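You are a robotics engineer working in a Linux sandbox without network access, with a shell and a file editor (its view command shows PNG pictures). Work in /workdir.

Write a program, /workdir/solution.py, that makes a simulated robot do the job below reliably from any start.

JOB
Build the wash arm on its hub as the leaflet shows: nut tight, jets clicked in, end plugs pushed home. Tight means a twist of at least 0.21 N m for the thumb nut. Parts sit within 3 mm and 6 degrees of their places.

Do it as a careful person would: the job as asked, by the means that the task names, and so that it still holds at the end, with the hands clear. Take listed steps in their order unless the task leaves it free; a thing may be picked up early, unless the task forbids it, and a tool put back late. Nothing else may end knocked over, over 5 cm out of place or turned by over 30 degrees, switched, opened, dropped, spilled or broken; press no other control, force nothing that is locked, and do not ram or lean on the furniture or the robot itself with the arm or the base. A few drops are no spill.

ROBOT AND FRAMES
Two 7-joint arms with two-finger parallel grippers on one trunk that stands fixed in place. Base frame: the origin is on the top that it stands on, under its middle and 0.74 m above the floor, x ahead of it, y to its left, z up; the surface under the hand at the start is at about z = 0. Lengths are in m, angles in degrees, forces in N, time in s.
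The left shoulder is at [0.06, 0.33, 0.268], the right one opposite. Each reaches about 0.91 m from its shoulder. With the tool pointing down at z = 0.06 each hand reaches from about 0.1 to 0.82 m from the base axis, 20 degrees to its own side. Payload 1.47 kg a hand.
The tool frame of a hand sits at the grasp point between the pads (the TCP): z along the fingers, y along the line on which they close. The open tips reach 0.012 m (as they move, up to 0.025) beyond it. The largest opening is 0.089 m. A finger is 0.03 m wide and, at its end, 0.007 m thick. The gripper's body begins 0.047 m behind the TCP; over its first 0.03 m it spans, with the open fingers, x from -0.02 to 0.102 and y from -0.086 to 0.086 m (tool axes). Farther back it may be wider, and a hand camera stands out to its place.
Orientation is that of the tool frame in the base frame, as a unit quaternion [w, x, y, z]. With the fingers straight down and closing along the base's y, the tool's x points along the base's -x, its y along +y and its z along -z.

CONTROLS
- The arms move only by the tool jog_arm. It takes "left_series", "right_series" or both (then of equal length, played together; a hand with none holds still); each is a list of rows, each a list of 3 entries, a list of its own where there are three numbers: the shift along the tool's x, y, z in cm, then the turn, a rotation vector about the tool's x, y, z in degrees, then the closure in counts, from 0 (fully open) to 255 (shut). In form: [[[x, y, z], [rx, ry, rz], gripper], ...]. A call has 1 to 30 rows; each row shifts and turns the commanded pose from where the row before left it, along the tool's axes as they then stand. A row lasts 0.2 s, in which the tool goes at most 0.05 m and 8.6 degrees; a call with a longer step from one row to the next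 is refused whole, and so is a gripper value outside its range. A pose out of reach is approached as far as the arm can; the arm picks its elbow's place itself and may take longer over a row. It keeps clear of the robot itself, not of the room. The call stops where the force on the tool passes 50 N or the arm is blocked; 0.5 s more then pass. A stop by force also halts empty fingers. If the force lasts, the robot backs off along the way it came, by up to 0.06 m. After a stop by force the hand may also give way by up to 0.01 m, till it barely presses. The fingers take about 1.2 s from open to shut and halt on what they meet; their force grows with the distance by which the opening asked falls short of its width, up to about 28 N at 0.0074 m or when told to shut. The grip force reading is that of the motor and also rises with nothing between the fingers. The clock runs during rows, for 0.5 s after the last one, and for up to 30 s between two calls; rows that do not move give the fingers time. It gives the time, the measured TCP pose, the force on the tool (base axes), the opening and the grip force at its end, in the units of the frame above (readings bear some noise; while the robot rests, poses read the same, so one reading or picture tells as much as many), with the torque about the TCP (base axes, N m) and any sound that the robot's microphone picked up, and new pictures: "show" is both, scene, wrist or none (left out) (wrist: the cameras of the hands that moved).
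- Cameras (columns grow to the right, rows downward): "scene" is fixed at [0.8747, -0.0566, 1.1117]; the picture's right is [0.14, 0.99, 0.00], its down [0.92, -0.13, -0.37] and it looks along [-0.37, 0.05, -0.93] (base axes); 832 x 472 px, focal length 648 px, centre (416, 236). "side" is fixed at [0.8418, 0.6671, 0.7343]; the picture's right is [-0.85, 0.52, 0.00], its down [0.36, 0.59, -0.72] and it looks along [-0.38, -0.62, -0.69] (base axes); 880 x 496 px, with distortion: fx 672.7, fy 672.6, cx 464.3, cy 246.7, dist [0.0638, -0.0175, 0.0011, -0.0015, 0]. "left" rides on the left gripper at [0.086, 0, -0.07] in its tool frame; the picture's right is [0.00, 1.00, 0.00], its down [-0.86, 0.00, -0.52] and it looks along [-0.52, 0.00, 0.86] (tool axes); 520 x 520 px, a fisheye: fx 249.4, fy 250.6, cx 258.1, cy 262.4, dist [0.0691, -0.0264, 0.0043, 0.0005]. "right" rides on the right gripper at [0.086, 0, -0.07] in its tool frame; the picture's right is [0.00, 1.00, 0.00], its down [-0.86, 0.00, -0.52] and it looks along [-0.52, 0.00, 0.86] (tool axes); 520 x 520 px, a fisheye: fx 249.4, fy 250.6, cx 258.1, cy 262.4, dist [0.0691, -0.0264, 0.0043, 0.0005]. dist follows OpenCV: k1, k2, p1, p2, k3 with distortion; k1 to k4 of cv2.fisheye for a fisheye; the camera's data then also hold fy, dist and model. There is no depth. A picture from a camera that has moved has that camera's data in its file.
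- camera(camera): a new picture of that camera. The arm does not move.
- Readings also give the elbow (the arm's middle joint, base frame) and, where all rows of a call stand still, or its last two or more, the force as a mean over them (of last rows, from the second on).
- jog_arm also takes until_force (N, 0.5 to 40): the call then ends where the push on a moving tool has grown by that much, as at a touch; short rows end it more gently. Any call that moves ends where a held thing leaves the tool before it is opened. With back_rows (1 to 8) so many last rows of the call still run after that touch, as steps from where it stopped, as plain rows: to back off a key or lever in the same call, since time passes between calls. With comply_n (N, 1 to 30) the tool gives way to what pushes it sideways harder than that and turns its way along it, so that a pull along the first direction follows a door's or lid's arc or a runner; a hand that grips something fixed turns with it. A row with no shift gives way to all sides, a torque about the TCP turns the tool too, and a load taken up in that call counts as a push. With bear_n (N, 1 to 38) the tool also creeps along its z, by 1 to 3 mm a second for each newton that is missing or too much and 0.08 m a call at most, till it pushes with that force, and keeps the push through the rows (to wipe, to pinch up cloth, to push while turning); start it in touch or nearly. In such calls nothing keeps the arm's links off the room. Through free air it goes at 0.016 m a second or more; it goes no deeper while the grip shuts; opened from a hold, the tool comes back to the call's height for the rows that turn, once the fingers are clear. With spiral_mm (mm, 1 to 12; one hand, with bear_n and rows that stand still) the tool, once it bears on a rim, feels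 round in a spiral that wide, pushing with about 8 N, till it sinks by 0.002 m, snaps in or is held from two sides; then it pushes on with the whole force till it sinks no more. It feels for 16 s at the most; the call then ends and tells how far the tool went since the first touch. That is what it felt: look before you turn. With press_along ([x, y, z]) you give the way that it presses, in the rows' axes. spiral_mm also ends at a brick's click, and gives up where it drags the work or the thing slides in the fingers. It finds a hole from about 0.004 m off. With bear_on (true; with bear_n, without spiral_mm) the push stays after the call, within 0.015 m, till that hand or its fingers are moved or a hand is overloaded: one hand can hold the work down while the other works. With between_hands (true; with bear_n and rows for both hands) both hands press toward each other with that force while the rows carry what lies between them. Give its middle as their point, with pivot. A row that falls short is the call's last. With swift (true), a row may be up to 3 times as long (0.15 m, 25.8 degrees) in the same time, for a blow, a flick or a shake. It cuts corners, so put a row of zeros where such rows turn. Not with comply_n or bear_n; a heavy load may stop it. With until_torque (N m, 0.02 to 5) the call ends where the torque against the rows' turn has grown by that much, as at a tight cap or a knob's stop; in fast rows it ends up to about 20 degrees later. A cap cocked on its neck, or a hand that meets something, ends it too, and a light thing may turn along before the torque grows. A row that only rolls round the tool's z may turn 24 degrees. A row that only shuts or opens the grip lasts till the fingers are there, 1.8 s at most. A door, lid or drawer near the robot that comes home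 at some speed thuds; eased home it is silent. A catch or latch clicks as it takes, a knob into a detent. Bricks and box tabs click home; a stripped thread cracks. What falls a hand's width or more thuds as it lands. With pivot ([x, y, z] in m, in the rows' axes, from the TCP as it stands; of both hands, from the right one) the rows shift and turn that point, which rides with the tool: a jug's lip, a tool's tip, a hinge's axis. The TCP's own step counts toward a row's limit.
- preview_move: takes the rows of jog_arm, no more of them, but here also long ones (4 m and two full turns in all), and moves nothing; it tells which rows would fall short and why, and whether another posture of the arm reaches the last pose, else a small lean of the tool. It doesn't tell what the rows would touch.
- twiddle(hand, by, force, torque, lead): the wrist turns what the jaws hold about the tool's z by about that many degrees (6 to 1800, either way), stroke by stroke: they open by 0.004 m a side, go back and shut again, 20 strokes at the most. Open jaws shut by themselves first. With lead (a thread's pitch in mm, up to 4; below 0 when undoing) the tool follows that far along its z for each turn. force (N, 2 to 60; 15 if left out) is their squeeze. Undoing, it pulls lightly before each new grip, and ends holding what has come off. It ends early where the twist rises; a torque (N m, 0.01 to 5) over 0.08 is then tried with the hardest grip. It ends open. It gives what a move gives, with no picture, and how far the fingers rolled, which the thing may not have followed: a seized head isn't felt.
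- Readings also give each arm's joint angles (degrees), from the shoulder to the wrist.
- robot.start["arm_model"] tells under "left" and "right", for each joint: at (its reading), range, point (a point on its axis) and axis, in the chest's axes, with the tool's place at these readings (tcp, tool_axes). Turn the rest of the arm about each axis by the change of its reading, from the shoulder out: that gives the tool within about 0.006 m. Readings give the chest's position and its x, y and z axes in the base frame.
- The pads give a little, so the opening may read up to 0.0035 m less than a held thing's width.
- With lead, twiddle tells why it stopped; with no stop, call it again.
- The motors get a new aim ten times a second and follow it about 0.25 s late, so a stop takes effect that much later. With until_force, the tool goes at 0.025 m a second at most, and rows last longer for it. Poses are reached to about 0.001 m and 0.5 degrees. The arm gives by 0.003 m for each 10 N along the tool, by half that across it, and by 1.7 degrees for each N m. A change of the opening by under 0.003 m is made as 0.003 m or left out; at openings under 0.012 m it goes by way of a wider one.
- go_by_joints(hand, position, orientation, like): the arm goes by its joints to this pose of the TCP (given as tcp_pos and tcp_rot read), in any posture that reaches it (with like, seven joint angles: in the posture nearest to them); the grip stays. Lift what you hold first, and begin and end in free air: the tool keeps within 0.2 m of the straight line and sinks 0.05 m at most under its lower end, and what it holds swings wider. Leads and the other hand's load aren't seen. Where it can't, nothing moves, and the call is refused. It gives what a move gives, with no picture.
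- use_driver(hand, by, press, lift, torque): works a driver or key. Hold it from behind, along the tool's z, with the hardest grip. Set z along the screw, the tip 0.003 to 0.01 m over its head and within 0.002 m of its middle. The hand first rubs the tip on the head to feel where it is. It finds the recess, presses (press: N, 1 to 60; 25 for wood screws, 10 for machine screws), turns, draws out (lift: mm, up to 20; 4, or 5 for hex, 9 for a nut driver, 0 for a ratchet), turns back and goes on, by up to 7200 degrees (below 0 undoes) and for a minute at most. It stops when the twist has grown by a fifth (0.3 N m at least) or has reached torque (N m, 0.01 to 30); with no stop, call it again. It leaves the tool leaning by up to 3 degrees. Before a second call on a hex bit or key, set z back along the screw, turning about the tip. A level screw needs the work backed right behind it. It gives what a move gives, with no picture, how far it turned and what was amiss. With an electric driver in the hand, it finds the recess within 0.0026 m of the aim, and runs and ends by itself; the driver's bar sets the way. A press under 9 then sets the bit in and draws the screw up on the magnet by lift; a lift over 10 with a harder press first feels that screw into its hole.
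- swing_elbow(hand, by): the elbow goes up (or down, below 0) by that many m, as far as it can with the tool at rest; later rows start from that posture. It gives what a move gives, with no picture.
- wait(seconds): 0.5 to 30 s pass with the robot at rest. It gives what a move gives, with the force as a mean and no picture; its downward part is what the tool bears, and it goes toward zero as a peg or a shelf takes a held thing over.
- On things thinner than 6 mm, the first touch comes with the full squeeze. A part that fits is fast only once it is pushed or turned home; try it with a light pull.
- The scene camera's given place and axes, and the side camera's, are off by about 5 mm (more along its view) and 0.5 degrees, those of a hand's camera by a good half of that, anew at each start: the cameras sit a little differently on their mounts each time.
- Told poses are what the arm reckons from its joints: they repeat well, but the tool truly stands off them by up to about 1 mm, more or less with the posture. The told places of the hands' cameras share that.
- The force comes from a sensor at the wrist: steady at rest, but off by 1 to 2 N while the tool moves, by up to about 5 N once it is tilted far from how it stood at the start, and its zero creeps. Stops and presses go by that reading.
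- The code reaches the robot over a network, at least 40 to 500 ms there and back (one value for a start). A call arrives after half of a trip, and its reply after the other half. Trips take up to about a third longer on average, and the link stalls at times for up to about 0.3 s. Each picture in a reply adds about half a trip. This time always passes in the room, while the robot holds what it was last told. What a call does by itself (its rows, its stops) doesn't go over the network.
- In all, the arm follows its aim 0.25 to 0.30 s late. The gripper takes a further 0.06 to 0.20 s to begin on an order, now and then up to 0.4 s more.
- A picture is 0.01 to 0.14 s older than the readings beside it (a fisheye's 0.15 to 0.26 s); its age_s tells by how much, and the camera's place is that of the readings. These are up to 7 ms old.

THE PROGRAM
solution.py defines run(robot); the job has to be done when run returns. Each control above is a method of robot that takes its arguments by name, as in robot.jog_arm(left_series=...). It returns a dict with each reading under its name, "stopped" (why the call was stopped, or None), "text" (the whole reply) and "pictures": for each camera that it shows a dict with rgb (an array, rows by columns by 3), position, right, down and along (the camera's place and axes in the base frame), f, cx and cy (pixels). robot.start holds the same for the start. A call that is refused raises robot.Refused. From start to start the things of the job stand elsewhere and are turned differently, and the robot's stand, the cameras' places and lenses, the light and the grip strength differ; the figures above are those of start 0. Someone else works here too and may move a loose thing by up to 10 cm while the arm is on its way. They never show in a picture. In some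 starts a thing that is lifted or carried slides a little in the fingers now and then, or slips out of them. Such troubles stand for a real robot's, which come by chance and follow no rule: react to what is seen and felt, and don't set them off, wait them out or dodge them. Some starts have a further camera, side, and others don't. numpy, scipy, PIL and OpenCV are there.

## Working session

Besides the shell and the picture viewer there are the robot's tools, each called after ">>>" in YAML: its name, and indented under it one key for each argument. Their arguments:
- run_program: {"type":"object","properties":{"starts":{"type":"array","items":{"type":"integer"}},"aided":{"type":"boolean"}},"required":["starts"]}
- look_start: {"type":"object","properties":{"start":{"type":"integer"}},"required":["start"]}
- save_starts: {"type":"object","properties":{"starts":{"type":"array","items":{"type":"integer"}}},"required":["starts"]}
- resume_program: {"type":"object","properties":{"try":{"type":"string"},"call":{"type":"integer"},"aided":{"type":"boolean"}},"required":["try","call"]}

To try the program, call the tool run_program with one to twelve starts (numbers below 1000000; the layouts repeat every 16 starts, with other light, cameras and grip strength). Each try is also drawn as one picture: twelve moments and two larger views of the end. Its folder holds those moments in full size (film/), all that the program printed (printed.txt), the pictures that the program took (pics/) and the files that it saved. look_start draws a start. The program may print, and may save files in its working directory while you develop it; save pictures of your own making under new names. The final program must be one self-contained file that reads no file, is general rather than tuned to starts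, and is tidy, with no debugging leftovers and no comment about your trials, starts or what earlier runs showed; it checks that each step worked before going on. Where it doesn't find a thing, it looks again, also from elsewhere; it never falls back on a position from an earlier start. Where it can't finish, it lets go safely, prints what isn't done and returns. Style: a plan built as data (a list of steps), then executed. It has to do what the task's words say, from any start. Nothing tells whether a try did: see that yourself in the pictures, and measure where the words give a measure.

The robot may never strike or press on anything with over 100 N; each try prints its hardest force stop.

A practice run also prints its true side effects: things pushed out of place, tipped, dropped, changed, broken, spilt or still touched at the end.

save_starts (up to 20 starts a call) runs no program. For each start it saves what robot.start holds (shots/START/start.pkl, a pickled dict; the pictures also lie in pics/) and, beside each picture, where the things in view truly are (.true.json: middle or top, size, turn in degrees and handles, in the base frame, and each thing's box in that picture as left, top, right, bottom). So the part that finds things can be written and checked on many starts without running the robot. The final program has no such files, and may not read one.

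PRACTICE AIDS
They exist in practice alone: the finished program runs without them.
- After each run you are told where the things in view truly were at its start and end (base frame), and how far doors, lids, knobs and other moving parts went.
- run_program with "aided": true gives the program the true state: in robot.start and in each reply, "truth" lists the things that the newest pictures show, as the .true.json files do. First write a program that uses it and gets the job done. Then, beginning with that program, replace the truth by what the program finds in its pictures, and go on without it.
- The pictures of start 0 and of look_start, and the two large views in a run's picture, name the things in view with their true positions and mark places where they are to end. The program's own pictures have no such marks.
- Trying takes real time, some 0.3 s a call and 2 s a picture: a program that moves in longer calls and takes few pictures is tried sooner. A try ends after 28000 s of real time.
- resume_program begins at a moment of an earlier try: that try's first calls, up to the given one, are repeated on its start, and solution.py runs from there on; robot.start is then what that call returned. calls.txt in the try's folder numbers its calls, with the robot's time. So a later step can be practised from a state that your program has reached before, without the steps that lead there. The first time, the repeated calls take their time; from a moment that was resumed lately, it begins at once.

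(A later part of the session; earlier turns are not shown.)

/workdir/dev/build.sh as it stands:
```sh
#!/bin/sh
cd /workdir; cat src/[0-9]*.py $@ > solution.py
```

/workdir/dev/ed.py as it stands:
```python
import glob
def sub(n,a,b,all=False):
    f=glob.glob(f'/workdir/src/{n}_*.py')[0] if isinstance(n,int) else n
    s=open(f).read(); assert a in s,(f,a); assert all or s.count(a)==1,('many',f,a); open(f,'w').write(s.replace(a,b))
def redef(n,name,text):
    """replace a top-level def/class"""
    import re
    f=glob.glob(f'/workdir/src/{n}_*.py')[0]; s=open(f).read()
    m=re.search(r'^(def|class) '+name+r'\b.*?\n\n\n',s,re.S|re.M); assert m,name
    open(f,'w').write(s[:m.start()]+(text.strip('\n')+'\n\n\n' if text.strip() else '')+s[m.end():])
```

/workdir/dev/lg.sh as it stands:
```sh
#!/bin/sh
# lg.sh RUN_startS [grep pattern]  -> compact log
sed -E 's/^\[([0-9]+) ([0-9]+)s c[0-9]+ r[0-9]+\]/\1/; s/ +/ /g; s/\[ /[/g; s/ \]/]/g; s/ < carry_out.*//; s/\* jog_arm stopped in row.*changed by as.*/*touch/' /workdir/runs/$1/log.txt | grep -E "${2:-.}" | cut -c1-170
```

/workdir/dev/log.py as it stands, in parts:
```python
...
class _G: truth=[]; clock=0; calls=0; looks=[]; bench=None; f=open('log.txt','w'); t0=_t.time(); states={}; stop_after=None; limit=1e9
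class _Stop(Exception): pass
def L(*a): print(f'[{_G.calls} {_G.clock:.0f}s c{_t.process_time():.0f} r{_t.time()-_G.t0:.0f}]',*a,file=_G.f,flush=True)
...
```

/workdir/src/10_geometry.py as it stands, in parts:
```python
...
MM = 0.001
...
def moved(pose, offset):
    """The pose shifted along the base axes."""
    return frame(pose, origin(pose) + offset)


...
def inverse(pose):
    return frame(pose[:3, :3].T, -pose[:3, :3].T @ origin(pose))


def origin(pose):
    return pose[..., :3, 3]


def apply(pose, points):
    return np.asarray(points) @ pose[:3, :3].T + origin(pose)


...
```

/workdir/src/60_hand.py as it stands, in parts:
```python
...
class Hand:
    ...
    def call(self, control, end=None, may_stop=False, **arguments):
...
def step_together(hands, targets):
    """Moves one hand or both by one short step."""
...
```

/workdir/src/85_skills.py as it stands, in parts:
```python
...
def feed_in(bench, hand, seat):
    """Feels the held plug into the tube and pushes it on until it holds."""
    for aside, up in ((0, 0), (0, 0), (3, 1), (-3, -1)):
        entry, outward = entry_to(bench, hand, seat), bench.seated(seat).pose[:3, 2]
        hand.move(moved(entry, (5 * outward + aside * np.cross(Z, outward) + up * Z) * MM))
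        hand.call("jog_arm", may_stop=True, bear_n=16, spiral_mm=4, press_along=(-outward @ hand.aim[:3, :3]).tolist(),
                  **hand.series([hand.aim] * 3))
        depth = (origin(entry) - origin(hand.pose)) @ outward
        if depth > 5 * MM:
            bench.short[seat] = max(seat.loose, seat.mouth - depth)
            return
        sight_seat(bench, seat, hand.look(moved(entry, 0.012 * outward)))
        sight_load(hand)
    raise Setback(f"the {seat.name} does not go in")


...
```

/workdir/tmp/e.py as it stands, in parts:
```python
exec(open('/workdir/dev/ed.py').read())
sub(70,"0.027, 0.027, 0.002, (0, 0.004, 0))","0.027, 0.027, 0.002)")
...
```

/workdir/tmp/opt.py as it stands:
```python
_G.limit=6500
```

```bash
cd /workdir && dev/lg.sh 025_start57 | grep -v ' hub ' | cut -c1-150
```

```text
441 STEP fit the first end plug
441 route right [377. 243.5 70.] z[0. -0. -1.] cam45 w75 o89 cost0.3 q[59 28 -2 92 1 60 12]
446 part plug [398.9 265. 28.4] t90 h90.8 s1.25 ERR[-1.1 -0. -0.6] (t0 y90.0)
446 > swing_until
446 route right [495.3 -72.8 73.] z[-0. -0. -1.] cam-2 w42 o56 cost0.2 q[30 8 9 116 -1 57 42]
453 feel 4 short 1.2 F[0. -0.2 -0.2]
457 route right [398.5 288. 44.2] z[-0. -0. -1.] cam91 w29 o43 cost2.8 q[63 37 0 79 0 64 -28]
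460 part plug [398.5 265.1 28.4] t90 h90.8 s1.30 ERR[-1.5 0.1 -0.6] (t0 y90.0)
461 part plug [399. 264.7 28.4] t90 h90.8 s1.30 ERR[-1. -0.3 -0.6] (t0 y90.0)
463 feel 4 short 0.6 F[-0.1 -0.1 -0.1]
465 took w30.1 (plan 28.5) load [-22.6 0. 15.7] ax[100. 0.2 -0.1]
465 route right [637.9 -200.3 70.7] z[-0. -0. -1.] cam-42 w29 o43 cost0.5 q[39 22 -32 107 14 55 43]
467 route left [410. 4. 69.9] z[0.3 -0.2 -0.9] cam-42 w30 o44 cost1.2 q[39 -16 -3 152 3 24 -9]
474 feel 4 short 0.4 F[-1. 0. 0.3]
475 route right [640.1 -196.8 70.7] z[-0. -0. -1.] cam-41 w29 o43 cost-1.8 q[40 23 -32 106 14 56 43]
478 load [-22.6 -0. 14.9] ax[100. 0. 1.9] plug [579.6 -209.7 126.] t91 h-41.3 s0.60 ERR[-0.4 0.3 -0.] (t0 y-41.0)
479 load [-22.6 -0. 14.3] ax[99.9 0. 4.6] plug [648.3 -207.2 55.3] t92 h-41.3 s0.65 ERR[-0.7 0.8 0.3] (t0 y-41.0)
482 * jog_arm stopped in row 3 (right hand): it sank and bears again, or is held fro 
482 inserted short 15.9
488 sits first end plug True plug [628.5 -191.6 55.] t90 h-41.9 s0.00 ERR[-3.5 2.4 -1.] (t4 y-42.0) 0.55 short 14.1
488 STEP fit the second end plug
488 route left [399. 172.6 44.1] z[-0. -0. -1.] cam91 w29 o43 cost1.3 q[27 1 1 131 0 48 119]
493 part plug [398.4 195.1 28.3] t90 h-89.0 s1.25 ERR[-1.6 0.1 -0.7] (t0 y-90.0)
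494 part plug [399. 195. 28.4] t90 h-89.0 s1.28 ERR[-1. -0. -0.6] (t0 y-90.0)
496 feel 4 short 0.4 F[-1.2 -0.2 0.1]
498 took w30.1 (plan 28.5) load [22.9 0. 15.8] ax[-100. -0.2 0.]
498 route left [353.7 54.6 70.8] z[-0. 0. -1.] cam-42 w29 o43 cost0.8 q[48 -22 5 154 2 48 9]
499 route right [577.8 -146.2 70.9] z[-0. -0. -1.] cam-42 w30 o44 cost0.6 q[26 23 0 97 0 60 68]
506 feel 4 short 0.3 F[-0.2 -0.6 -0.1]
507 route left [352.4 53.7 70.8] z[-0. 0. -1.] cam-42 w29 o43 cost-1.7 q[48 -22 5 154 2 48 9]
508 load [22.9 -0. 15.1] ax[-100. 0. 0.6] plug [272.3 57.4 126.5] t91 h138.3 s0.44 ERR[-0.7 0.4 0.5] (t0 y137.0)
509 load [22.9 -0. 15.1] ax[-100. 0. 0.4] plug [343.2 63.2 54.6] t90 h138.3 s0.46 ERR[0.2 1.2 -0.4] (t0 y137.0)
512 inserted short 20.0
518 sits second end plug True plug [358.7 49. 55.] t90 h138.7 s0.00 ERR[0.7 0. 0.] (t1 y138.0) 0.76 short 19.3
518 STEP push both end plugs home
518 route right [658.3 -214.3 71.4] z[-0. -0. -1.] cam-41 w0 o0 cost0.5 q[22 22 -14 104 6 55 47]
528 *touch
528 feel 2.5 short 9.5 F[-0.1 -0.4 0.3]
528 route left [329.6 72. 71.4] z[-0. -0. -1.] cam-41 w0 o0 cost0.8 q[39 -27 -5 158 -3 49 -4]
536 *touch
536 feel 2.5 short 6.2 F[-1.9 0.4 0.3]
537 push [658.8 -218.7 72.4] F[2.6 -2.5 -0.1] [331.8 73.4 70.5] F[-5.2 3.7 0.5]
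538 push [658.4 -218.4 72.5] F[4.8 -4.2 -0.3] [332.1 74. 69.7] F[-6.5 5.2 0.6]
539 push [657.4 -218.9 72.9] F[6.4 -5.9 -0.3] [332.2 73.5 68.6] F[-9. 7.3 0.8]
540 push [655.7 -216.7 73.4] F[7.1 -6.6 0.5] [332.3 73.5 68.1] F[-11.9 9.6 2.]
541 push [653.7 -215.4 73.9] F[6.9 -6.8 0.2] [332.5 73.9 67.9] F[-12.7 10.3 1.9]
542 push [651.9 -213.8 73.9] F[7.2 -6.4 -0.5] [332.3 73.5 68.4] F[-12.3 10.5 1.]
543 push [649.7 -212.2 73.5] F[7.2 -6.5 -0.4] [332.8 73.7 69.] F[-12.1 9.9 0.7]
544 push [648. -209.8 73.2] F[6.6 -6.9 -0.4] [332.8 73.1 69.6] F[-13.3 10.6 0.8]
545 push [646.1 -208. 73.1] F[6.8 -6.8 -0.2] [332.8 73.1 69.6] F[-13.1 10.9 0.7]
546 push [644.9 -208.3 73.1] F[9.5 -8.5 -0.6] [333.1 73.5 69.8] F[-11.8 10.2 0.1]
547 push [644.7 -208.3 74.1] F[12. -10.7 0.] [333.5 73. 69.1] F[-14.6 12.8 1.1]
548 push [644.1 -208.7 74.7] F[14.3 -12.9 0.1] [334. 73.2 68.7] F[-15.8 14.2 0.9]
549 push [643.4 -209.2 75.3] F[16.2 -14.6 -0.5] [335.2 73.4 68.4] F[-17.3 15.7 1.2]
550 push [643. -209.6 75.3] F[18. -16.8 -0.5] [337.4 71.6 68.7] F[-17.1 15.2 0.5]
551 push [642.8 -209.8 75.3] F[19.3 -17.3 -0.8] [339.9 69.8 68.5] F[-17.3 16. 0.1]
552 push [642.7 -209.8 75.5] F[20.7 -18.6 -1.1] [341.6 69.1 68.2] F[-18.8 17.2 0.6]
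553 push [642.5 -210. 75.5] F[21.5 -19.1 -0.5] [343.9 67.9 68.] F[-18.3 17.2 1.1]
554 push [642.3 -210.2 75.5] F[22.5 -20.6 -0.9] [345.4 67.4 68.] F[-19.8 18.4 0.4]
555 push [641.9 -210.5 74.6] F[21.7 -21. -0.4] [349.3 65. 68.6] F[-18.7 16.6 0.1]
556 push [641.9 -210.7 75.2] F[22.3 -20.8 0.3] [350.3 64.2 68.] F[-20.8 19.1 1.4]
557 push [641.7 -210.9 75.5] F[22.3 -22.2 1.] [350.7 64.5 67.7] F[-25. 21.6 3.4]
558 push [640.4 -211.9 76.] F[27.2 -24.2 -1.9] [351.8 65.5 67.5] F[-24.8 24.8 1.1]
559 push [640.2 -212.2 76.2] F[26.8 -25.9 0.6] [352. 65.8 67.5] F[-27.7 25.7 4.2]
560 push [639.5 -212.7 76.4] F[27.5 -26.9 0.4] [352.6 66.5 67.2] F[-27.5 25.8 4.3]
561 push [639.1 -213.1 76.4] F[29. -27.9 -0.3] [353. 66.9 67.3] F[-26.7 25.1 2.7]
562 push [638.2 -213.8 76.5] F[28.3 -28.4 0.4] [353.8 67.5 67.2] F[-27.7 25.8 4.1]
563 push [637.7 -214.6 76.9] F[29.9 -28.7 0.] [354.7 68.3 67.2] F[-26.6 26.3 3.2]
564 * jog_arm stopped in row 1 (left hand): the arm was blocked; the commanded pose 
564 push [637.3 -215.4 76.3] F[1.1 -1.1 -0.9] [354.7 69.1 67.7] F[-2.8 2.1 1.3]
565 push [636.9 -215.6 77.] F[3.6 -3.6 -0.6] [355.1 69.3 67.2] F[-6.3 5.8 2.9]
566 push [636.4 -216. 77.] F[5.8 -5.5 -1.2] [355.8 70. 66.9] F[-6.7 6.1 1.]
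567 push [636. -216.2 77.5] F[7.2 -7.9 -0.9] [356.3 70.1 66.6] F[-11.3 10.4 4.2]
568 push [635.2 -217. 77.2] F[11.3 -9.9 -2.1] [356.9 70.7 66.9] F[-10.8 11.8 1.2]
569 push [634.7 -217.6 77.7] F[12.8 -12. -1.2] [357.4 71.1 66.9] F[-13.9 14.7 3.4]
570 push [634.1 -218.1 77.3] F[13.9 -14.9 -0.3] [358.2 71.7 67.4] F[-16.6 15.6 2.]
571 push [632.8 -219.2 77.5] F[16.7 -16.8 -0.6] [359.3 72.8 67.1] F[-18.6 19.2 3.1]
572 push [631.7 -220.1 77.8] F[18.7 -19.1 -1.5] [360.4 73.6 67.2] F[-20.2 21.2 1.5]
573 push [630.7 -220.8 77.5] F[20.6 -21.5 -0.7] [361.3 74.4 66.9] F[-23.2 24.2 3.5]
574 push [628.8 -222.5 77.7] F[23.2 -24.5 -2.2] [363.2 76.1 67.3] F[-22.8 24.9 0.7]
575 push [627.6 -223.7 77.8] F[23.3 -26.5 -0.7] [364.3 77.1 67.2] F[-26.4 27.1 3.6]
576 push [625.7 -225.4 77.6] F[27.2 -29.2 -0.4] [366.1 78.5 67.3] F[-25.2 28.1 2.9]
577 push [624. -226.7 77.9] F[25.8 -30.1 0.1] [367.4 79.9 67.2] F[-25.2 27.6 3.3]
578 push [622.4 -228. 77.9] F[25. -30.4 0.4] [369.1 81.3 67.3] F[-25.3 28. 3.4]
579 push [619.9 -230.1 77.6] F[26.2 -31.1 -0.4] [371.9 83.4 67.5] F[-23.9 28.9 3.2]
580 push [618. -231.9 77.7] F[24.7 -31.3 0.3] [373.8 85. 67.5] F[-24.1 29. 3.3]
581 push [615.1 -233.6 77.6] F[25.1 -32.5 -0.1] [376.4 86.9 67.7] F[-23.4 29.7 2.7]
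582 push [612.1 -236. 77.2] F[24.5 -31.5 0.6] [378.9 89.1 68.2] F[-22.4 30.8 2.7]
583 * jog_arm stopped in row 1 (left hand): the arm was blocked; the commanded pose 
583 push [609.8 -238.4 77.] F[1. -2.2 -1.2] [381.5 91.3 68.5] F[-3.4 2.7 2.]
584 push [609.3 -238.8 77.] F[2.9 -4.1 -1.5] [382.3 91.7 68.5] F[-4.8 5.1 1.2]
585 push [607.9 -239.6 77.3] F[4.6 -6.5 -0.6] [383.6 92.2 68.4] F[-6.8 8.1 2.9]
586 push [606.7 -240.5 77.] F[5.7 -8.4 0.2] [384.8 93.2 68.6] F[-8.3 10.9 2.7]
587 push [604.4 -241.6 77.] F[8. -11.1 -1.5] [386.8 94.4 68.4] F[-8.2 12.1 1.6]
588 push [602.1 -243. 77.] F[8.8 -13.5 -0.5] [389.1 95.8 68.6] F[-10. 14.4 1.9]
589 push [599.9 -244.5 77.4] F[10.5 -16.1 -0.6] [391.2 97. 68.6] F[-11.8 18.2 3.3]
590 push [597.8 -245.7 77.] F[10. -18. -0.1] [393.8 98.4 69.1] F[-12.4 18.3 1.4]
591 push [594.6 -247.3 76.8] F[11.7 -20.7 -0.2] [396.6 100.1 69.2] F[-12.7 20.9 1.3]
592 push [594.9 -248. 77.1] F[0.9 -2.4 -0.7] [396.3 100.5 69.2] F[-3.6 4.1 1.8]
592 pressed (np.False_, np.float64(0.060380263470195435))
594 route right [533. -130.9 150.] z[0. -0. -1.] cam0 w75 o89 cost0.1 q[28 4 3 112 0 64 31]
600 sits thumb nut True nut [495.6 -73. 88.5] t0 h0.0 s0.00 ERR[-0.4 1. 0.5] (t0 y4.0) 0.98 short 0.0
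600 sits inner jet on the first side False blue jet [532.4 -103.7 69.] t0 h0.0 s0.00 ERR[13.4 12.3 0.] (t0 y-42.0) 0.05 short 0.0
600 route right [502.4 -103.7 130.] z[0. -0. -1.] cam0 w75 o89 cost0.1 q[32 3 3 117 0 61 35]
603 sits inner jet on the first side True blue jet [518.5 -115.8 69.] t0 h0.0 s0.00 ERR[-0.5 0.2 0.] (t0 y-42.0) 2.06 short 0.0
603 sits middle jet on the first side True blue jet [538.2 -151.7 69.] t0 h0.0 s0.00 ERR[-0.8 0.3 0.] (t0 y111.0) 2.03 short 0.0
603 sits outer jet on the first side True red jet [557.9 -187.7 69.] t0 h0.0 s0.00 ERR[-1.1 0.3 0.] (t0 y12.0) 1.79 short 0.0
603 sits first end plug True plug [575.3 -219.2 55.] t90 h-61.3 s0.00 ERR[-0.7 -0.2 0.] (t0 y-61.0) 0.16 short 2.0
603 route right [422.6 4.4 150.] z[0. -0. -1.] cam0 w75 o89 cost0.1 q[43 -9 -1 126 0 63 42]
606 sits thumb nut True nut [495.6 -73.1 88.5] t0 h0.0 s0.00 ERR[-0.4 0.9 0.5] (t0 y4.0) 0.90 short 0.0
606 sits inner jet on the second side True blue jet [472.5 -31.1 69.] t0 h0.0 s0.00 ERR[-0.5 0.9 0.] (t0 y26.0) 2.03 short 0.0
606 sits middle jet on the second side True blue jet [452.7 4.9 69.] t0 h0.0 s0.00 ERR[-1.3 0.9 0.] (t0 y23.0) 2.02 short 0.0
606 sits outer jet on the second side True red jet [433. 40.8 69.] t0 h0.0 s0.00 ERR[-1. 0.8 0.] (t0 y28.0) 2.01 short 0.0
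606 sits second end plug True plug [415.6 72.3 55.] t90 h118.8 s0.00 ERR[-1.4 1.3 0.] (t1 y119.0) 0.25 short 2.0
606 SETBACK the push met no firm stop < push_plugs_home
606 > let_go
606 STEP push both end plugs home
606 route right [593.6 -251.5 71.4] z[-0. -0. -1.] cam-61 w0 o0 cost0.7 q[13 26 -1 98 0 57 73]
613 *touch
613 feel 2.5 short 4.1 F[0. -0.7 -0.2]
613 route left [396.8 104.4 71.4] z[-0. -0. -1.] cam-61 w0 o0 cost0.5 q[28 -12 -6 145 -2 47 -38]
620 *touch
620 feel 2.5 short 3.5 F[-1. 0.1 0.2]
621 push [592.2 -249.6 72.4] F[1.1 -2.6 -0.1] [400.7 103.8 70.9] F[-3. 3.3 0.7]
622 push [592.7 -249.6 73.2] F[2.8 -5.6 0.4] [400.7 103.3 69.9] F[-5.1 7.3 1.5]
623 push [592.5 -249.7 73.7] F[3.7 -8.6 0.8] [400.8 103.3 69.5] F[-6.1 8.4 1.8]
624 push [591.9 -249.9 74.9] F[6.5 -11.1 0.] [401. 103.4 69.] F[-7.9 14.1 1.8]
625 push [591.9 -249.8 74.9] F[7.6 -13.4 -0.4] [401. 103.3 69.1] F[-9. 16. 1.3]
626 push [591.6 -249.8 75.4] F[7.9 -16.7 0.9] [401.3 103.5 68.7] F[-12.1 18.5 2.7]
627 push [590.9 -249.9 75.8] F[10.3 -18.7 -0.3] [401.5 103.5 68.5] F[-12.3 22.2 1.3]
628 push [590.7 -250. 75.6] F[11.5 -22. -0.2] [401.7 103.7 68.8] F[-13.3 22.8 1.]
629 push [590.1 -250.1 75.8] F[13.8 -26.1 -0.3] [402.1 104. 68.6] F[-14.7 25.9 0.9]
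630 push [589.6 -250.3 76.5] F[14.7 -27.7 0.] [402.1 103.9 67.9] F[-17.1 30.6 2.4]
631 push [589.5 -250.6 77.3] F[15.4 -31.8 0.4] [402.5 104. 67.6] F[-19.8 34.1 3.8]
632 push [589.1 -250.7 77.2] F[18.7 -33. -1.9] [403. 104.2 67.9] F[-17.3 34.1 -0.3]
633 push [588.6 -250.7 77.1] F[18.1 -35.3 0.2] [403.3 104.3 67.8] F[-20.2 36.2 2.3]
634 push [588.7 -250.7 76.8] F[18.2 -35.4 0.] [403.3 104.3 68.] F[-19.5 34.8 1.1]
635 push [589. -251.1 76.5] F[-0.1 -0.4 -0.5] [402.6 104.6 68.3] F[-1.3 1. 0.8]
635 pressed (np.True_, np.float64(0.002129575701059056))
637 STEP look the wash arm over
637 route right [509.8 -149.5 150.] z[0. -0. -1.] cam0 w75 o89 cost0.2 q[26 -1 3 118 0 63 30]
643 sits thumb nut True nut [495.3 -73.3 88.5] t0 h0.0 s0.00 ERR[-0.7 0.7 0.5] (t0 y4.0) 0.89 short 0.0
643 sits inner jet on the first side True blue jet [517.6 -115.8 69.] t0 h0.0 s0.00 ERR[-1.4 1.2 -0.] (t0 y-43.0) 2.07 short 0.0
643 sits middle jet on the first side True blue jet [536.7 -152.1 69.] t0 h0.0 s0.00 ERR[-1.3 0.9 -0.] (t0 y110.0) 2.07 short 0.0
643 sits outer jet on the first side True red jet [555.8 -188.4 69.] t0 h0.0 s0.00 ERR[-1.2 0.6 -0.] (t0 y11.0) 1.87 short 0.0
643 sits first end plug True plug [571.6 -218.5 55.] t90 h-62.3 s0.00 ERR[-1.4 1.5 -0.] (t0 y-62.0) 0.17 short 0.0
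643 route right [423.9 5.5 150.] z[0. -0. -1.] cam0 w75 o89 cost0.1 q[43 -9 -1 126 0 63 42]
646 sits thumb nut True nut [495. -72.8 88.5] t0 h0.0 s0.00 ERR[-1. 1.2 0.5] (t0 y4.0) 0.87 short 0.0
646 sits inner jet on the second side True blue jet [472.6 -30.4 69.] t0 h0.0 s0.00 ERR[-1.4 1.6 0.] (t0 y25.0) 2.03 short 0.0
646 sits middle jet on the second side True blue jet [453.5 5.9 69.] t0 h0.0 s0.00 ERR[-1.5 0.9 0.] (t0 y22.0) 2.03 short 0.0
646 sits outer jet on the second side True red jet [434.3 42.1 69.] t0 h0.0 s0.00 ERR[-1.7 1.1 0.] (t0 y27.0) 2.02 short 0.0
646 sits second end plug True plug [418.5 72.2 55.] t90 h117.8 s0.00 ERR[-1.5 0.2 0.] (t1 y118.0) 0.27 short 0.0
646 STEP draw the hands clear
649 END
```

View /workdir/runs/025_start57/film.png

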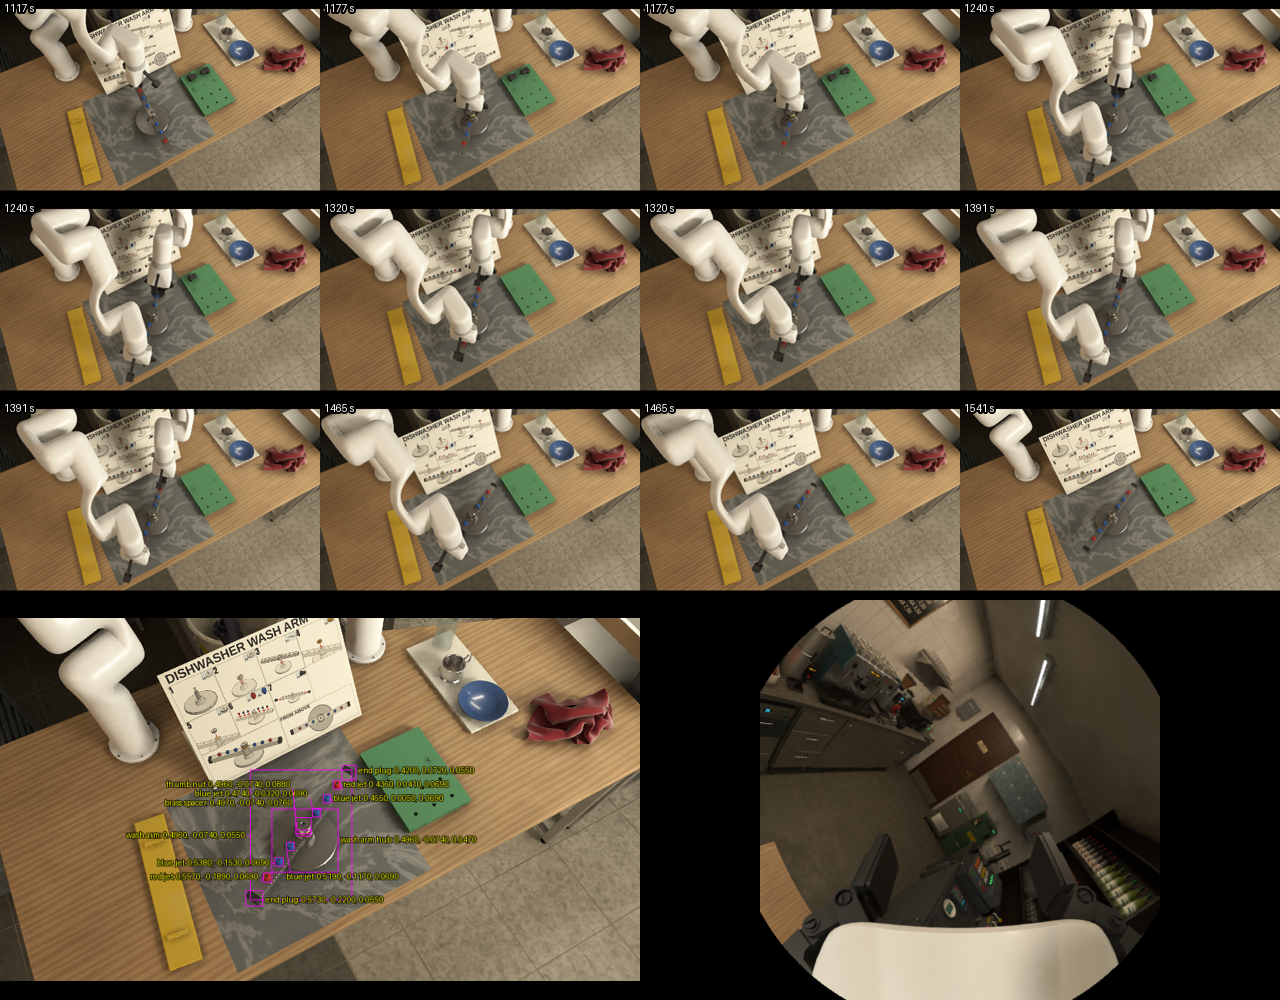

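```bash
cd /workdir; grep -E '^(482|512|55[6-9]|56[0-5]|58[1-4]|63[1-5]) ' runs/025_start57/full.txt | sed -E 's/ +/ /g' | cut -c1-520; grep -n "between_hands" dev/*.py | cut -c1-220
```

```text
482 r jog_arm {'bear_n': 16, 'spiral_mm': 4, 'press_along': [-0.9989242439247986, -5.1675133034541366e-09, -0.04637191929681214], 'right_series': 3} [ 646.7 -207.6 73.2] E [0. 0. 0.] 0.0 F [ 0.5 -1. -0.5] q [ 38 36 -29 99 16 46 45] the right tool went since the first touch: [-0.0054, 0.0034, 0.0018] | stopped in row 3 (right hand): it sank and bears again, or is held from two sides; the commanded pose is now the measured one
512 l jog_arm {'bear_n': 16, 'spiral_mm': 4, 'press_along': [0.9999933139395019, -1.1797610737603676e-08, -0.003656784966640155], 'left_series': 3} [340.9 64.5 69. ] E [0. 0. 0.] 0.0 F [-6.7 6.2 1.5] q [ 42 2 2 145 -3 35 5] the left tool went since the first touch: [0.0027, -0.0021, -0.0002]
556 r jog_arm {'right_series': 1, 'left_series': 1} [ 641.9 -210.7 75.2] E [0. 0. 0.] 0.0 F [ 22.3 -20.8 0.3] q [ 23 33 -12 98 7 48 50] 
557 r jog_arm {'right_series': 1, 'left_series': 1} [ 641.7 -210.9 75.5] E [0. 0. 0.] 0.0 F [ 22.3 -22.2 1. ] q [ 23 33 -13 98 7 48 50] 
558 r jog_arm {'right_series': 1, 'left_series': 1} [ 640.4 -211.9 76. ] E [0. 0. 0.] 0.0 F [ 27.2 -24.2 -1.9] q [ 23 33 -13 99 7 48 51] 
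559 r jog_arm {'right_series': 1, 'left_series': 1} [ 640.2 -212.2 76.2] E [0. 0. 0.] 0.0 F [ 26.8 -25.9 0.6] q [ 23 33 -13 99 7 48 51] 
560 r jog_arm {'right_series': 1, 'left_series': 1} [ 639.5 -212.7 76.4] E [0. 0. 0.] 0.0 F [ 27.5 -26.9 0.4] q [ 23 33 -13 99 7 47 51] 
561 r jog_arm {'right_series': 1, 'left_series': 1} [ 639.1 -213.1 76.4] E [0. 0. 0.] 0.0 F [ 29. -27.9 -0.3] q [ 23 33 -13 99 7 47 51] 
562 r jog_arm {'right_series': 1, 'left_series': 1} [ 638.2 -213.8 76.5] E [0. 0. 0.] 0.0 F [ 28.3 -28.4 0.4] q [ 23 32 -13 100 7 47 51] 
563 r jog_arm {'right_series': 1, 'left_series': 1} [ 637.7 -214.6 76.9] E [0. 0. 0.] 0.0 F [ 29.9 -28.7 0. ] q [ 23 32 -13 100 7 47 51] 
564 r jog_arm {'right_series': 1, 'left_series': 1} [ 637.3 -215.4 76.3] E [0. 0. 0.] 0.0 F [ 1.1 -1.1 -0.9] q [ 23 32 -13 100 7 47 51] stops so far: 1 | stopped in row 1 (left hand): the arm was blocked; the commanded pose is now the measured one
565 r jog_arm {'right_series': 1, 'left_series': 1} [ 636.9 -215.6 77. ] E [0. 0. 0.] 0.0 F [ 3.6 -3.6 -0.6] q [ 23 32 -13 100 6 47 51] stops so far: 1
581 r jog_arm {'right_series': 1, 'left_series': 1} [ 615.1 -233.6 77.6] E [0. 0. 0.] 0.0 F [ 25.1 -32.5 -0.1] q [ 24 27 -15 108 5 42 53] stops so far: 1
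582 r jog_arm {'right_series': 1, 'left_series': 1} [ 612.1 -236. 77.2] E [0. 0. 0.] 0.0 F [ 24.5 -31.5 0.6] q [ 24 27 -15 109 5 42 53] stops so far: 1
583 r jog_arm {'right_series': 1, 'left_series': 1} [ 609.8 -238.4 77. ] E [0. 0. 0.] 0.0 F [ 1. -2.2 -1.2] q [ 24 26 -15 110 5 42 53] stops so far: 2 | stopped in row 1 (left hand): the arm was blocked; the commanded pose is now the measured one
584 r jog_arm {'right_series': 1, 'left_series': 1} [ 609.3 -238.8 77. ] E [0. 0. 0.] 0.0 F [ 2.9 -4.1 -1.5] q [ 24 26 -15 110 5 42 54] stops so far: 2
631 r jog_arm {'right_series': 1, 'left_series': 1} [ 589.5 -250.6 77.3] E [0. 0. 0.] 0.0 F [ 15.4 -31.8 0.4] q [ 13 23 -4 113 0 43 72] stops so far: 2
632 r jog_arm {'right_series': 1, 'left_series': 1} [ 589.1 -250.7 77.2] E [0. 0. 0.] 0.0 F [ 18.7 -33. -1.9] q [ 13 23 -4 114 0 43 73] stops so far: 2
633 r jog_arm {'right_series': 1, 'left_series': 1} [ 588.6 -250.7 77.1] E [0. 0. 0.] 0.0 F [ 18.1 -35.3 0.2] q [ 13 23 -4 114 0 42 73] stops so far: 2
634 r jog_arm {'right_series': 1, 'left_series': 1} [ 588.7 -250.7 76.8] E [0. 0. 0.] 0.0 F [ 18.2 -35.4 0. ] q [ 13 23 -4 114 0 42 73] stops so far: 2
635 r jog_arm {'right_series': 1, 'left_series': 1} [ 589. -251.1 76.5] E [0. 0. 0.] 0.0 F [-0.1 -0.4 -0.5] q [ 13 23 -4 114 -1 42 73] stops so far: 2
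```

```bash
cd /workdir && export OMP_NUM_THREADS=1 OPENBLAS_NUM_THREADS=1 && python3 - <<'E'
exec(open('dev/ed.py').read())
sub(85,"**hand.series([hand.aim] * 3))","**hand.series([hand.aim] * 10))")
E
cat > tmp/x.py <<'E'

def _show(tag,hs,r): L('   X',tag,*[f'{origin(h.pose)/MM} E{(origin(h.aim)-origin(h.pose))/MM} F{h.force}' for h in hs],_G.text)
def press(hands,directions,unloaded,stroke):
    right=[h for h in hands if h.side=='right'][0]
    mid=np.mean([origin(h.pose) for h in hands],axis=0)
    for n in (10,20,20):
        series={k:v for h in hands for k,v in h.series([h.aim]*n).items()}
        try: r=hands[0].call('jog_arm',may_stop=True,bear_n=38,between_hands=True,pivot=apply(inverse(right.pose),mid).tolist(),**series)
        except Setback: break
        for h in hands: h.aim=h.pose
        _show(f'between {n}',hands,r)
    for i in range(3):
        r=hands[0].call('wait',hands[0].aim,seconds=.5); _show('wait',hands,r)
    # ease off
    directions=np.array(directions)
    for i in range(20):
        pushes=-np.sum((np.array([h.force for h in hands])-unloaded)*directions,axis=1)
        if pushes.max()<4: break
        r=step_together(hands,[moved(h.aim,-d*p/2200) for h,d,p in zip(hands,directions,pushes)])
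    for h in hands: h.aim=h.pose
    starts=np.array([origin(h.pose) for h in hands])
    for i in range(24):
        pushes=-np.sum((np.array([h.force for h in hands])-unloaded)*directions,axis=1)
        if pushes.max()>45: break
        shifts=np.array([origin(h.pose) for h in hands])-starts
        aside=shifts-np.sum(shifts*directions,axis=1)[:,None]*directions
        steps=np.clip((pushes.min()+6-pushes)/2200,-3.5*MM,3.5*MM)[:,None]*directions-.7*aside
        r=step_together(hands,[moved(h.aim,s) for h,s in zip(hands,steps)]); _show('own',hands,r)
        if r['stopped']: break
    step_together(hands,[h.pose for h in hands])
    raise _Stop()
E
dev/build.sh dev/log.py tmp/opt.py tmp/state.py tmp/x.py
```

```text
(no output)
```

>>> resume_program:
  try: "022_start57"
  call: 441
  aided: true

```text
start 57: the program ran to its end; ended at 1392 s after 118 calls; force stops 0; side effects: arm plug0 is still touched; arm plug1 is still touched; picture: runs/026_start57/film.png
truly, at the start (base frame, m): wash arm hub middle [0.496, -0.073, 0.047], turned -5.0 degrees; bearing ring middle [0.46, 0.175, 0.023], turned 90.0 degrees; wash arm middle [0.438, -0.368, 0.026], turned -33.0 degrees; end plug middle [0.4, 0.195, 0.029], turned -90.0 degrees; end plug middle [0.4, 0.265, 0.029], turned 90.0 degrees; brass spacer middle [0.46, 0.23, 0.022], turned 90.0 degrees; blue jet middle [0.565, 0.23, 0.021], turned 90.0 degrees; blue jet middle [0.445, 0.328, 0.008], turned 0.0 degrees; red jet middle [0.565, 0.18, 0.021], turned 90.0 degrees; blue jet middle [0.515, 0.28, 0.021], turned 90.0 degrees; blue jet middle [0.36, 0.32, 0.008], turned 102.0 degrees; red jet middle [0.515, 0.18, 0.021], turned 90.0 degrees; thumb nut middle [0.491, 0.333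, 0.015], turned -162.0 degrees; green drying board middle [0.48, 0.23, 0.013], turned 90.0 degrees; wash arm leaflet middle [0.175, -0.002, 0.133], turned 93.0 degrees; blue saucer middle [0.38, 0.5, 0.018], turned 90.0 degrees
truly, at the end (base frame, m): wash arm hub middle [0.495, -0.076, 0.047], turned -8.0 degrees; wash arm middle [0.495, -0.076, 0.055], turned -42.0 degrees; end plug middle [0.372, 0.033, 0.052], turned 138.0 degrees; end plug middle [0.619, -0.186, 0.059], turned -42.0 degrees; brass spacer middle [0.496, -0.077, 0.076], turned 86.0 degrees; blue jet middle [0.531, -0.108, 0.07], turned -22.0 degrees; blue jet middle [0.562, -0.135, 0.071], turned 131.0 degrees; red jet middle [0.592, -0.162, 0.072], turned 32.0 degrees; blue jet middle [0.459, -0.044, 0.068], turned 45.0 degrees; blue jet middle [0.429, -0.017, 0.068], turned 43.0 degrees; red jet middle [0.398, 0.01, 0.067], turned 48.0 degrees; thumb nut middle [0.495, -0.076, 0.088], turned 2.0 degrees; wash arm leaflet middle [0.175, -0.002, 0.133], turned 93.0 degrees; green drying board middle [0.48, 0.23, 0.013], turned 90.0 degrees; yellow drying board middle [0.453, -0.392, 0.008], turned 83.0 degrees; glass holder middle [0.26, 0.497, 0.035], turned 90.0 degrees
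calls 559 clock 1392 cpu 48 real 756
```

```bash
cd /workdir && sed -E 's/^\[([0-9]+) ([0-9]+)s c[0-9]+ r[0-9]+\]/\1 \2s/; s/ +/ /g; s/\[ /[/g; s/ \]/]/g' runs/026_start57/log.txt | grep -E ' X |inserted|sits|SETB|feel 2.5' | cut -c1-330
```

```text
482 1235s inserted short 16.7
488 1245s sits first end plug True plug [628.2 -193. 55.] t90 h-42.2 s0.00 ERR[-2.8 2. -1.] (t4 y-42.0) 0.53 short 14.7
512 1310s inserted short 18.2
518 1319s sits second end plug True plug [360.3 50.4 55.] t90 h137.6 s0.00 ERR[0.3 0.4 0.] (t4 y138.0) 0.36 short 19.7
528 1341s feel 2.5 short 8.5 F[0.2 -0.8 -0.2]
536 1358s feel 2.5 short 5.8 F[-1.3 0.3 0.3]
537 1361s X between 10 [639.7 -213.4 76.3] E[0. 0. 0.] F[26.2 -22.2 -3.5] [350.5 63.4 64.] E[0. 0. 0.] F[-28.8 30.2 10.1] 
538 1366s X between 20 [639.5 -213.8 76.2] E[0. 0. 0.] F[25.5 -22.8 -3.3] [350.1 62.9 63.] E[0. 0. 0.] F[-29.7 29.3 10.1] 
539 1370s X between 20 [639.6 -213.8 76.4] E[0. 0. 0.] F[26.3 -23.6 -3.3] [350.2 62.9 63.] E[0. 0. 0.] F[-29.5 29.2 9.9] 
540 1372s X wait [639.5 -213.9 76.4] E[0.1 0.1 0.] F[26.3 -23.7 -3.3] [350.2 62.8 63.] E[0. 0.1 0.] F[-29.5 29.2 9.8] 
541 1373s X wait [639.5 -214. 76.4] E[0.1 0.2 0.] F[26.2 -23.7 -3.2] [350.2 62.8 63.] E[0. 0.1 0.] F[-29.8 29.2 9.8] 
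542 1374s X wait [639.4 -214. 76.4] E[0.2 0.2 0.] F[26.2 -23.8 -3.2] [350.2 62.7 63.] E[0. 0.2 0.] F[-29.7 29. 9.9] 
546 1378s X own [644.4 -209.7 71.3] E[-1.6 2.3 -0.8] F[3.3 -4.8 0.1] [348.6 61.6 69.4] E[1.3 -1.8 0.7] F[-6.6 4.1 1.5] 
547 1380s X own [644.3 -209.6 71.3] E[-3.2 4.4 -1.4] F[5.8 -6.7 -0.5] [348.7 61.6 69.5] E[2.6 -3.6 1.1] F[-7.9 5.3 0.5] 
548 1380s X own [644.4 -209.8 72.2] E[-5. 6.7 -2.8] F[9. -9.2 0.3] [348.7 61.5 68.6] E[4.4 -5.6 2.4] F[-11.5 9.4 2.1] 
549 1382s X own [644.4 -210. 71.7] E[-6.7 9.1 -3.5] F[11.4 -10.6 0.9] [348.7 61.2 69.] E[5.8 -7. 3.1] F[-14. 12.7 2.7] 
550 1382s X own [644.7 -209.5 72.2] E[-8.6 10.9 -4.9] F[14.5 -13.2 0.7] [348.1 60.8 68.9] E[7.4 -7.8 3.9] F[-15.5 14.4 2.3] 
551 1384s X own [644.2 -210.2 71.8] E[-10. 13.5 -5.6] F[15.2 -15.2 2.2] [348.6 61.1 69.3] E[8.9 -9.5 4.4] F[-20.3 17.4 4.4] 
552 1385s X own [643.8 -209.9 71.7] E[-11.1 15.7 -6.5] F[18.7 -17.6 1.7] [348.8 60.8 69.6] E[9.2 -9.7 4.6] F[-19.6 17.5 3.] 
553 1386s X own [644.4 -209.4 72.5] E[-13.1 17.5 -8.1] F[20.2 -19.7 3.1] [348.2 60.3 68.9] E[11.8 -11.1 5.7] F[-24.6 21.4 4.9] 
554 1387s X own [643.9 -209.9 72.6] E[-14.4 20.1 -9.6] F[22.8 -22. 3.4] [348.6 60.7 68.9] E[12.6 -11.8 6.5] F[-25.2 21.7 4.8] 
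555 1388s X own [644. -209.9 72.1] E[-16. 22.5 -10.6] F[24.5 -24.5 4.7] [348.7 60.6 69.4] E[14.4 -13.2 6.9] F[-28.2 24.1 6.3] 
556 1389s X own [644. -209.7 72.4] E[-17.5 24.7 -12.] F[25.6 -26.2 6.2] [348.7 60.6 69.1] E[15.9 -14.5 7.6] F[-30.9 25.7 7.7] 
557 1390s X own [643.9 -209.7 72.6] E[-19. 27. -13.5] F[28.4 -28.8 7.3] [348.7 60.8 69.1] E[17.1 -15.5 8.3] F[-31.4 25.6 8.6] 
558 1391s X own [644.3 -209.6 73.4] E[0. 0. 0.] F[0.5 -1.5 0.6] [348.2 61.1 68.8] E[0. 0. 0.] F[-3.4 2.1 1.4] stops so far: 1 | stopped in row 1 (right hand): the arm was blocked; the commanded pose is now the measured one
```

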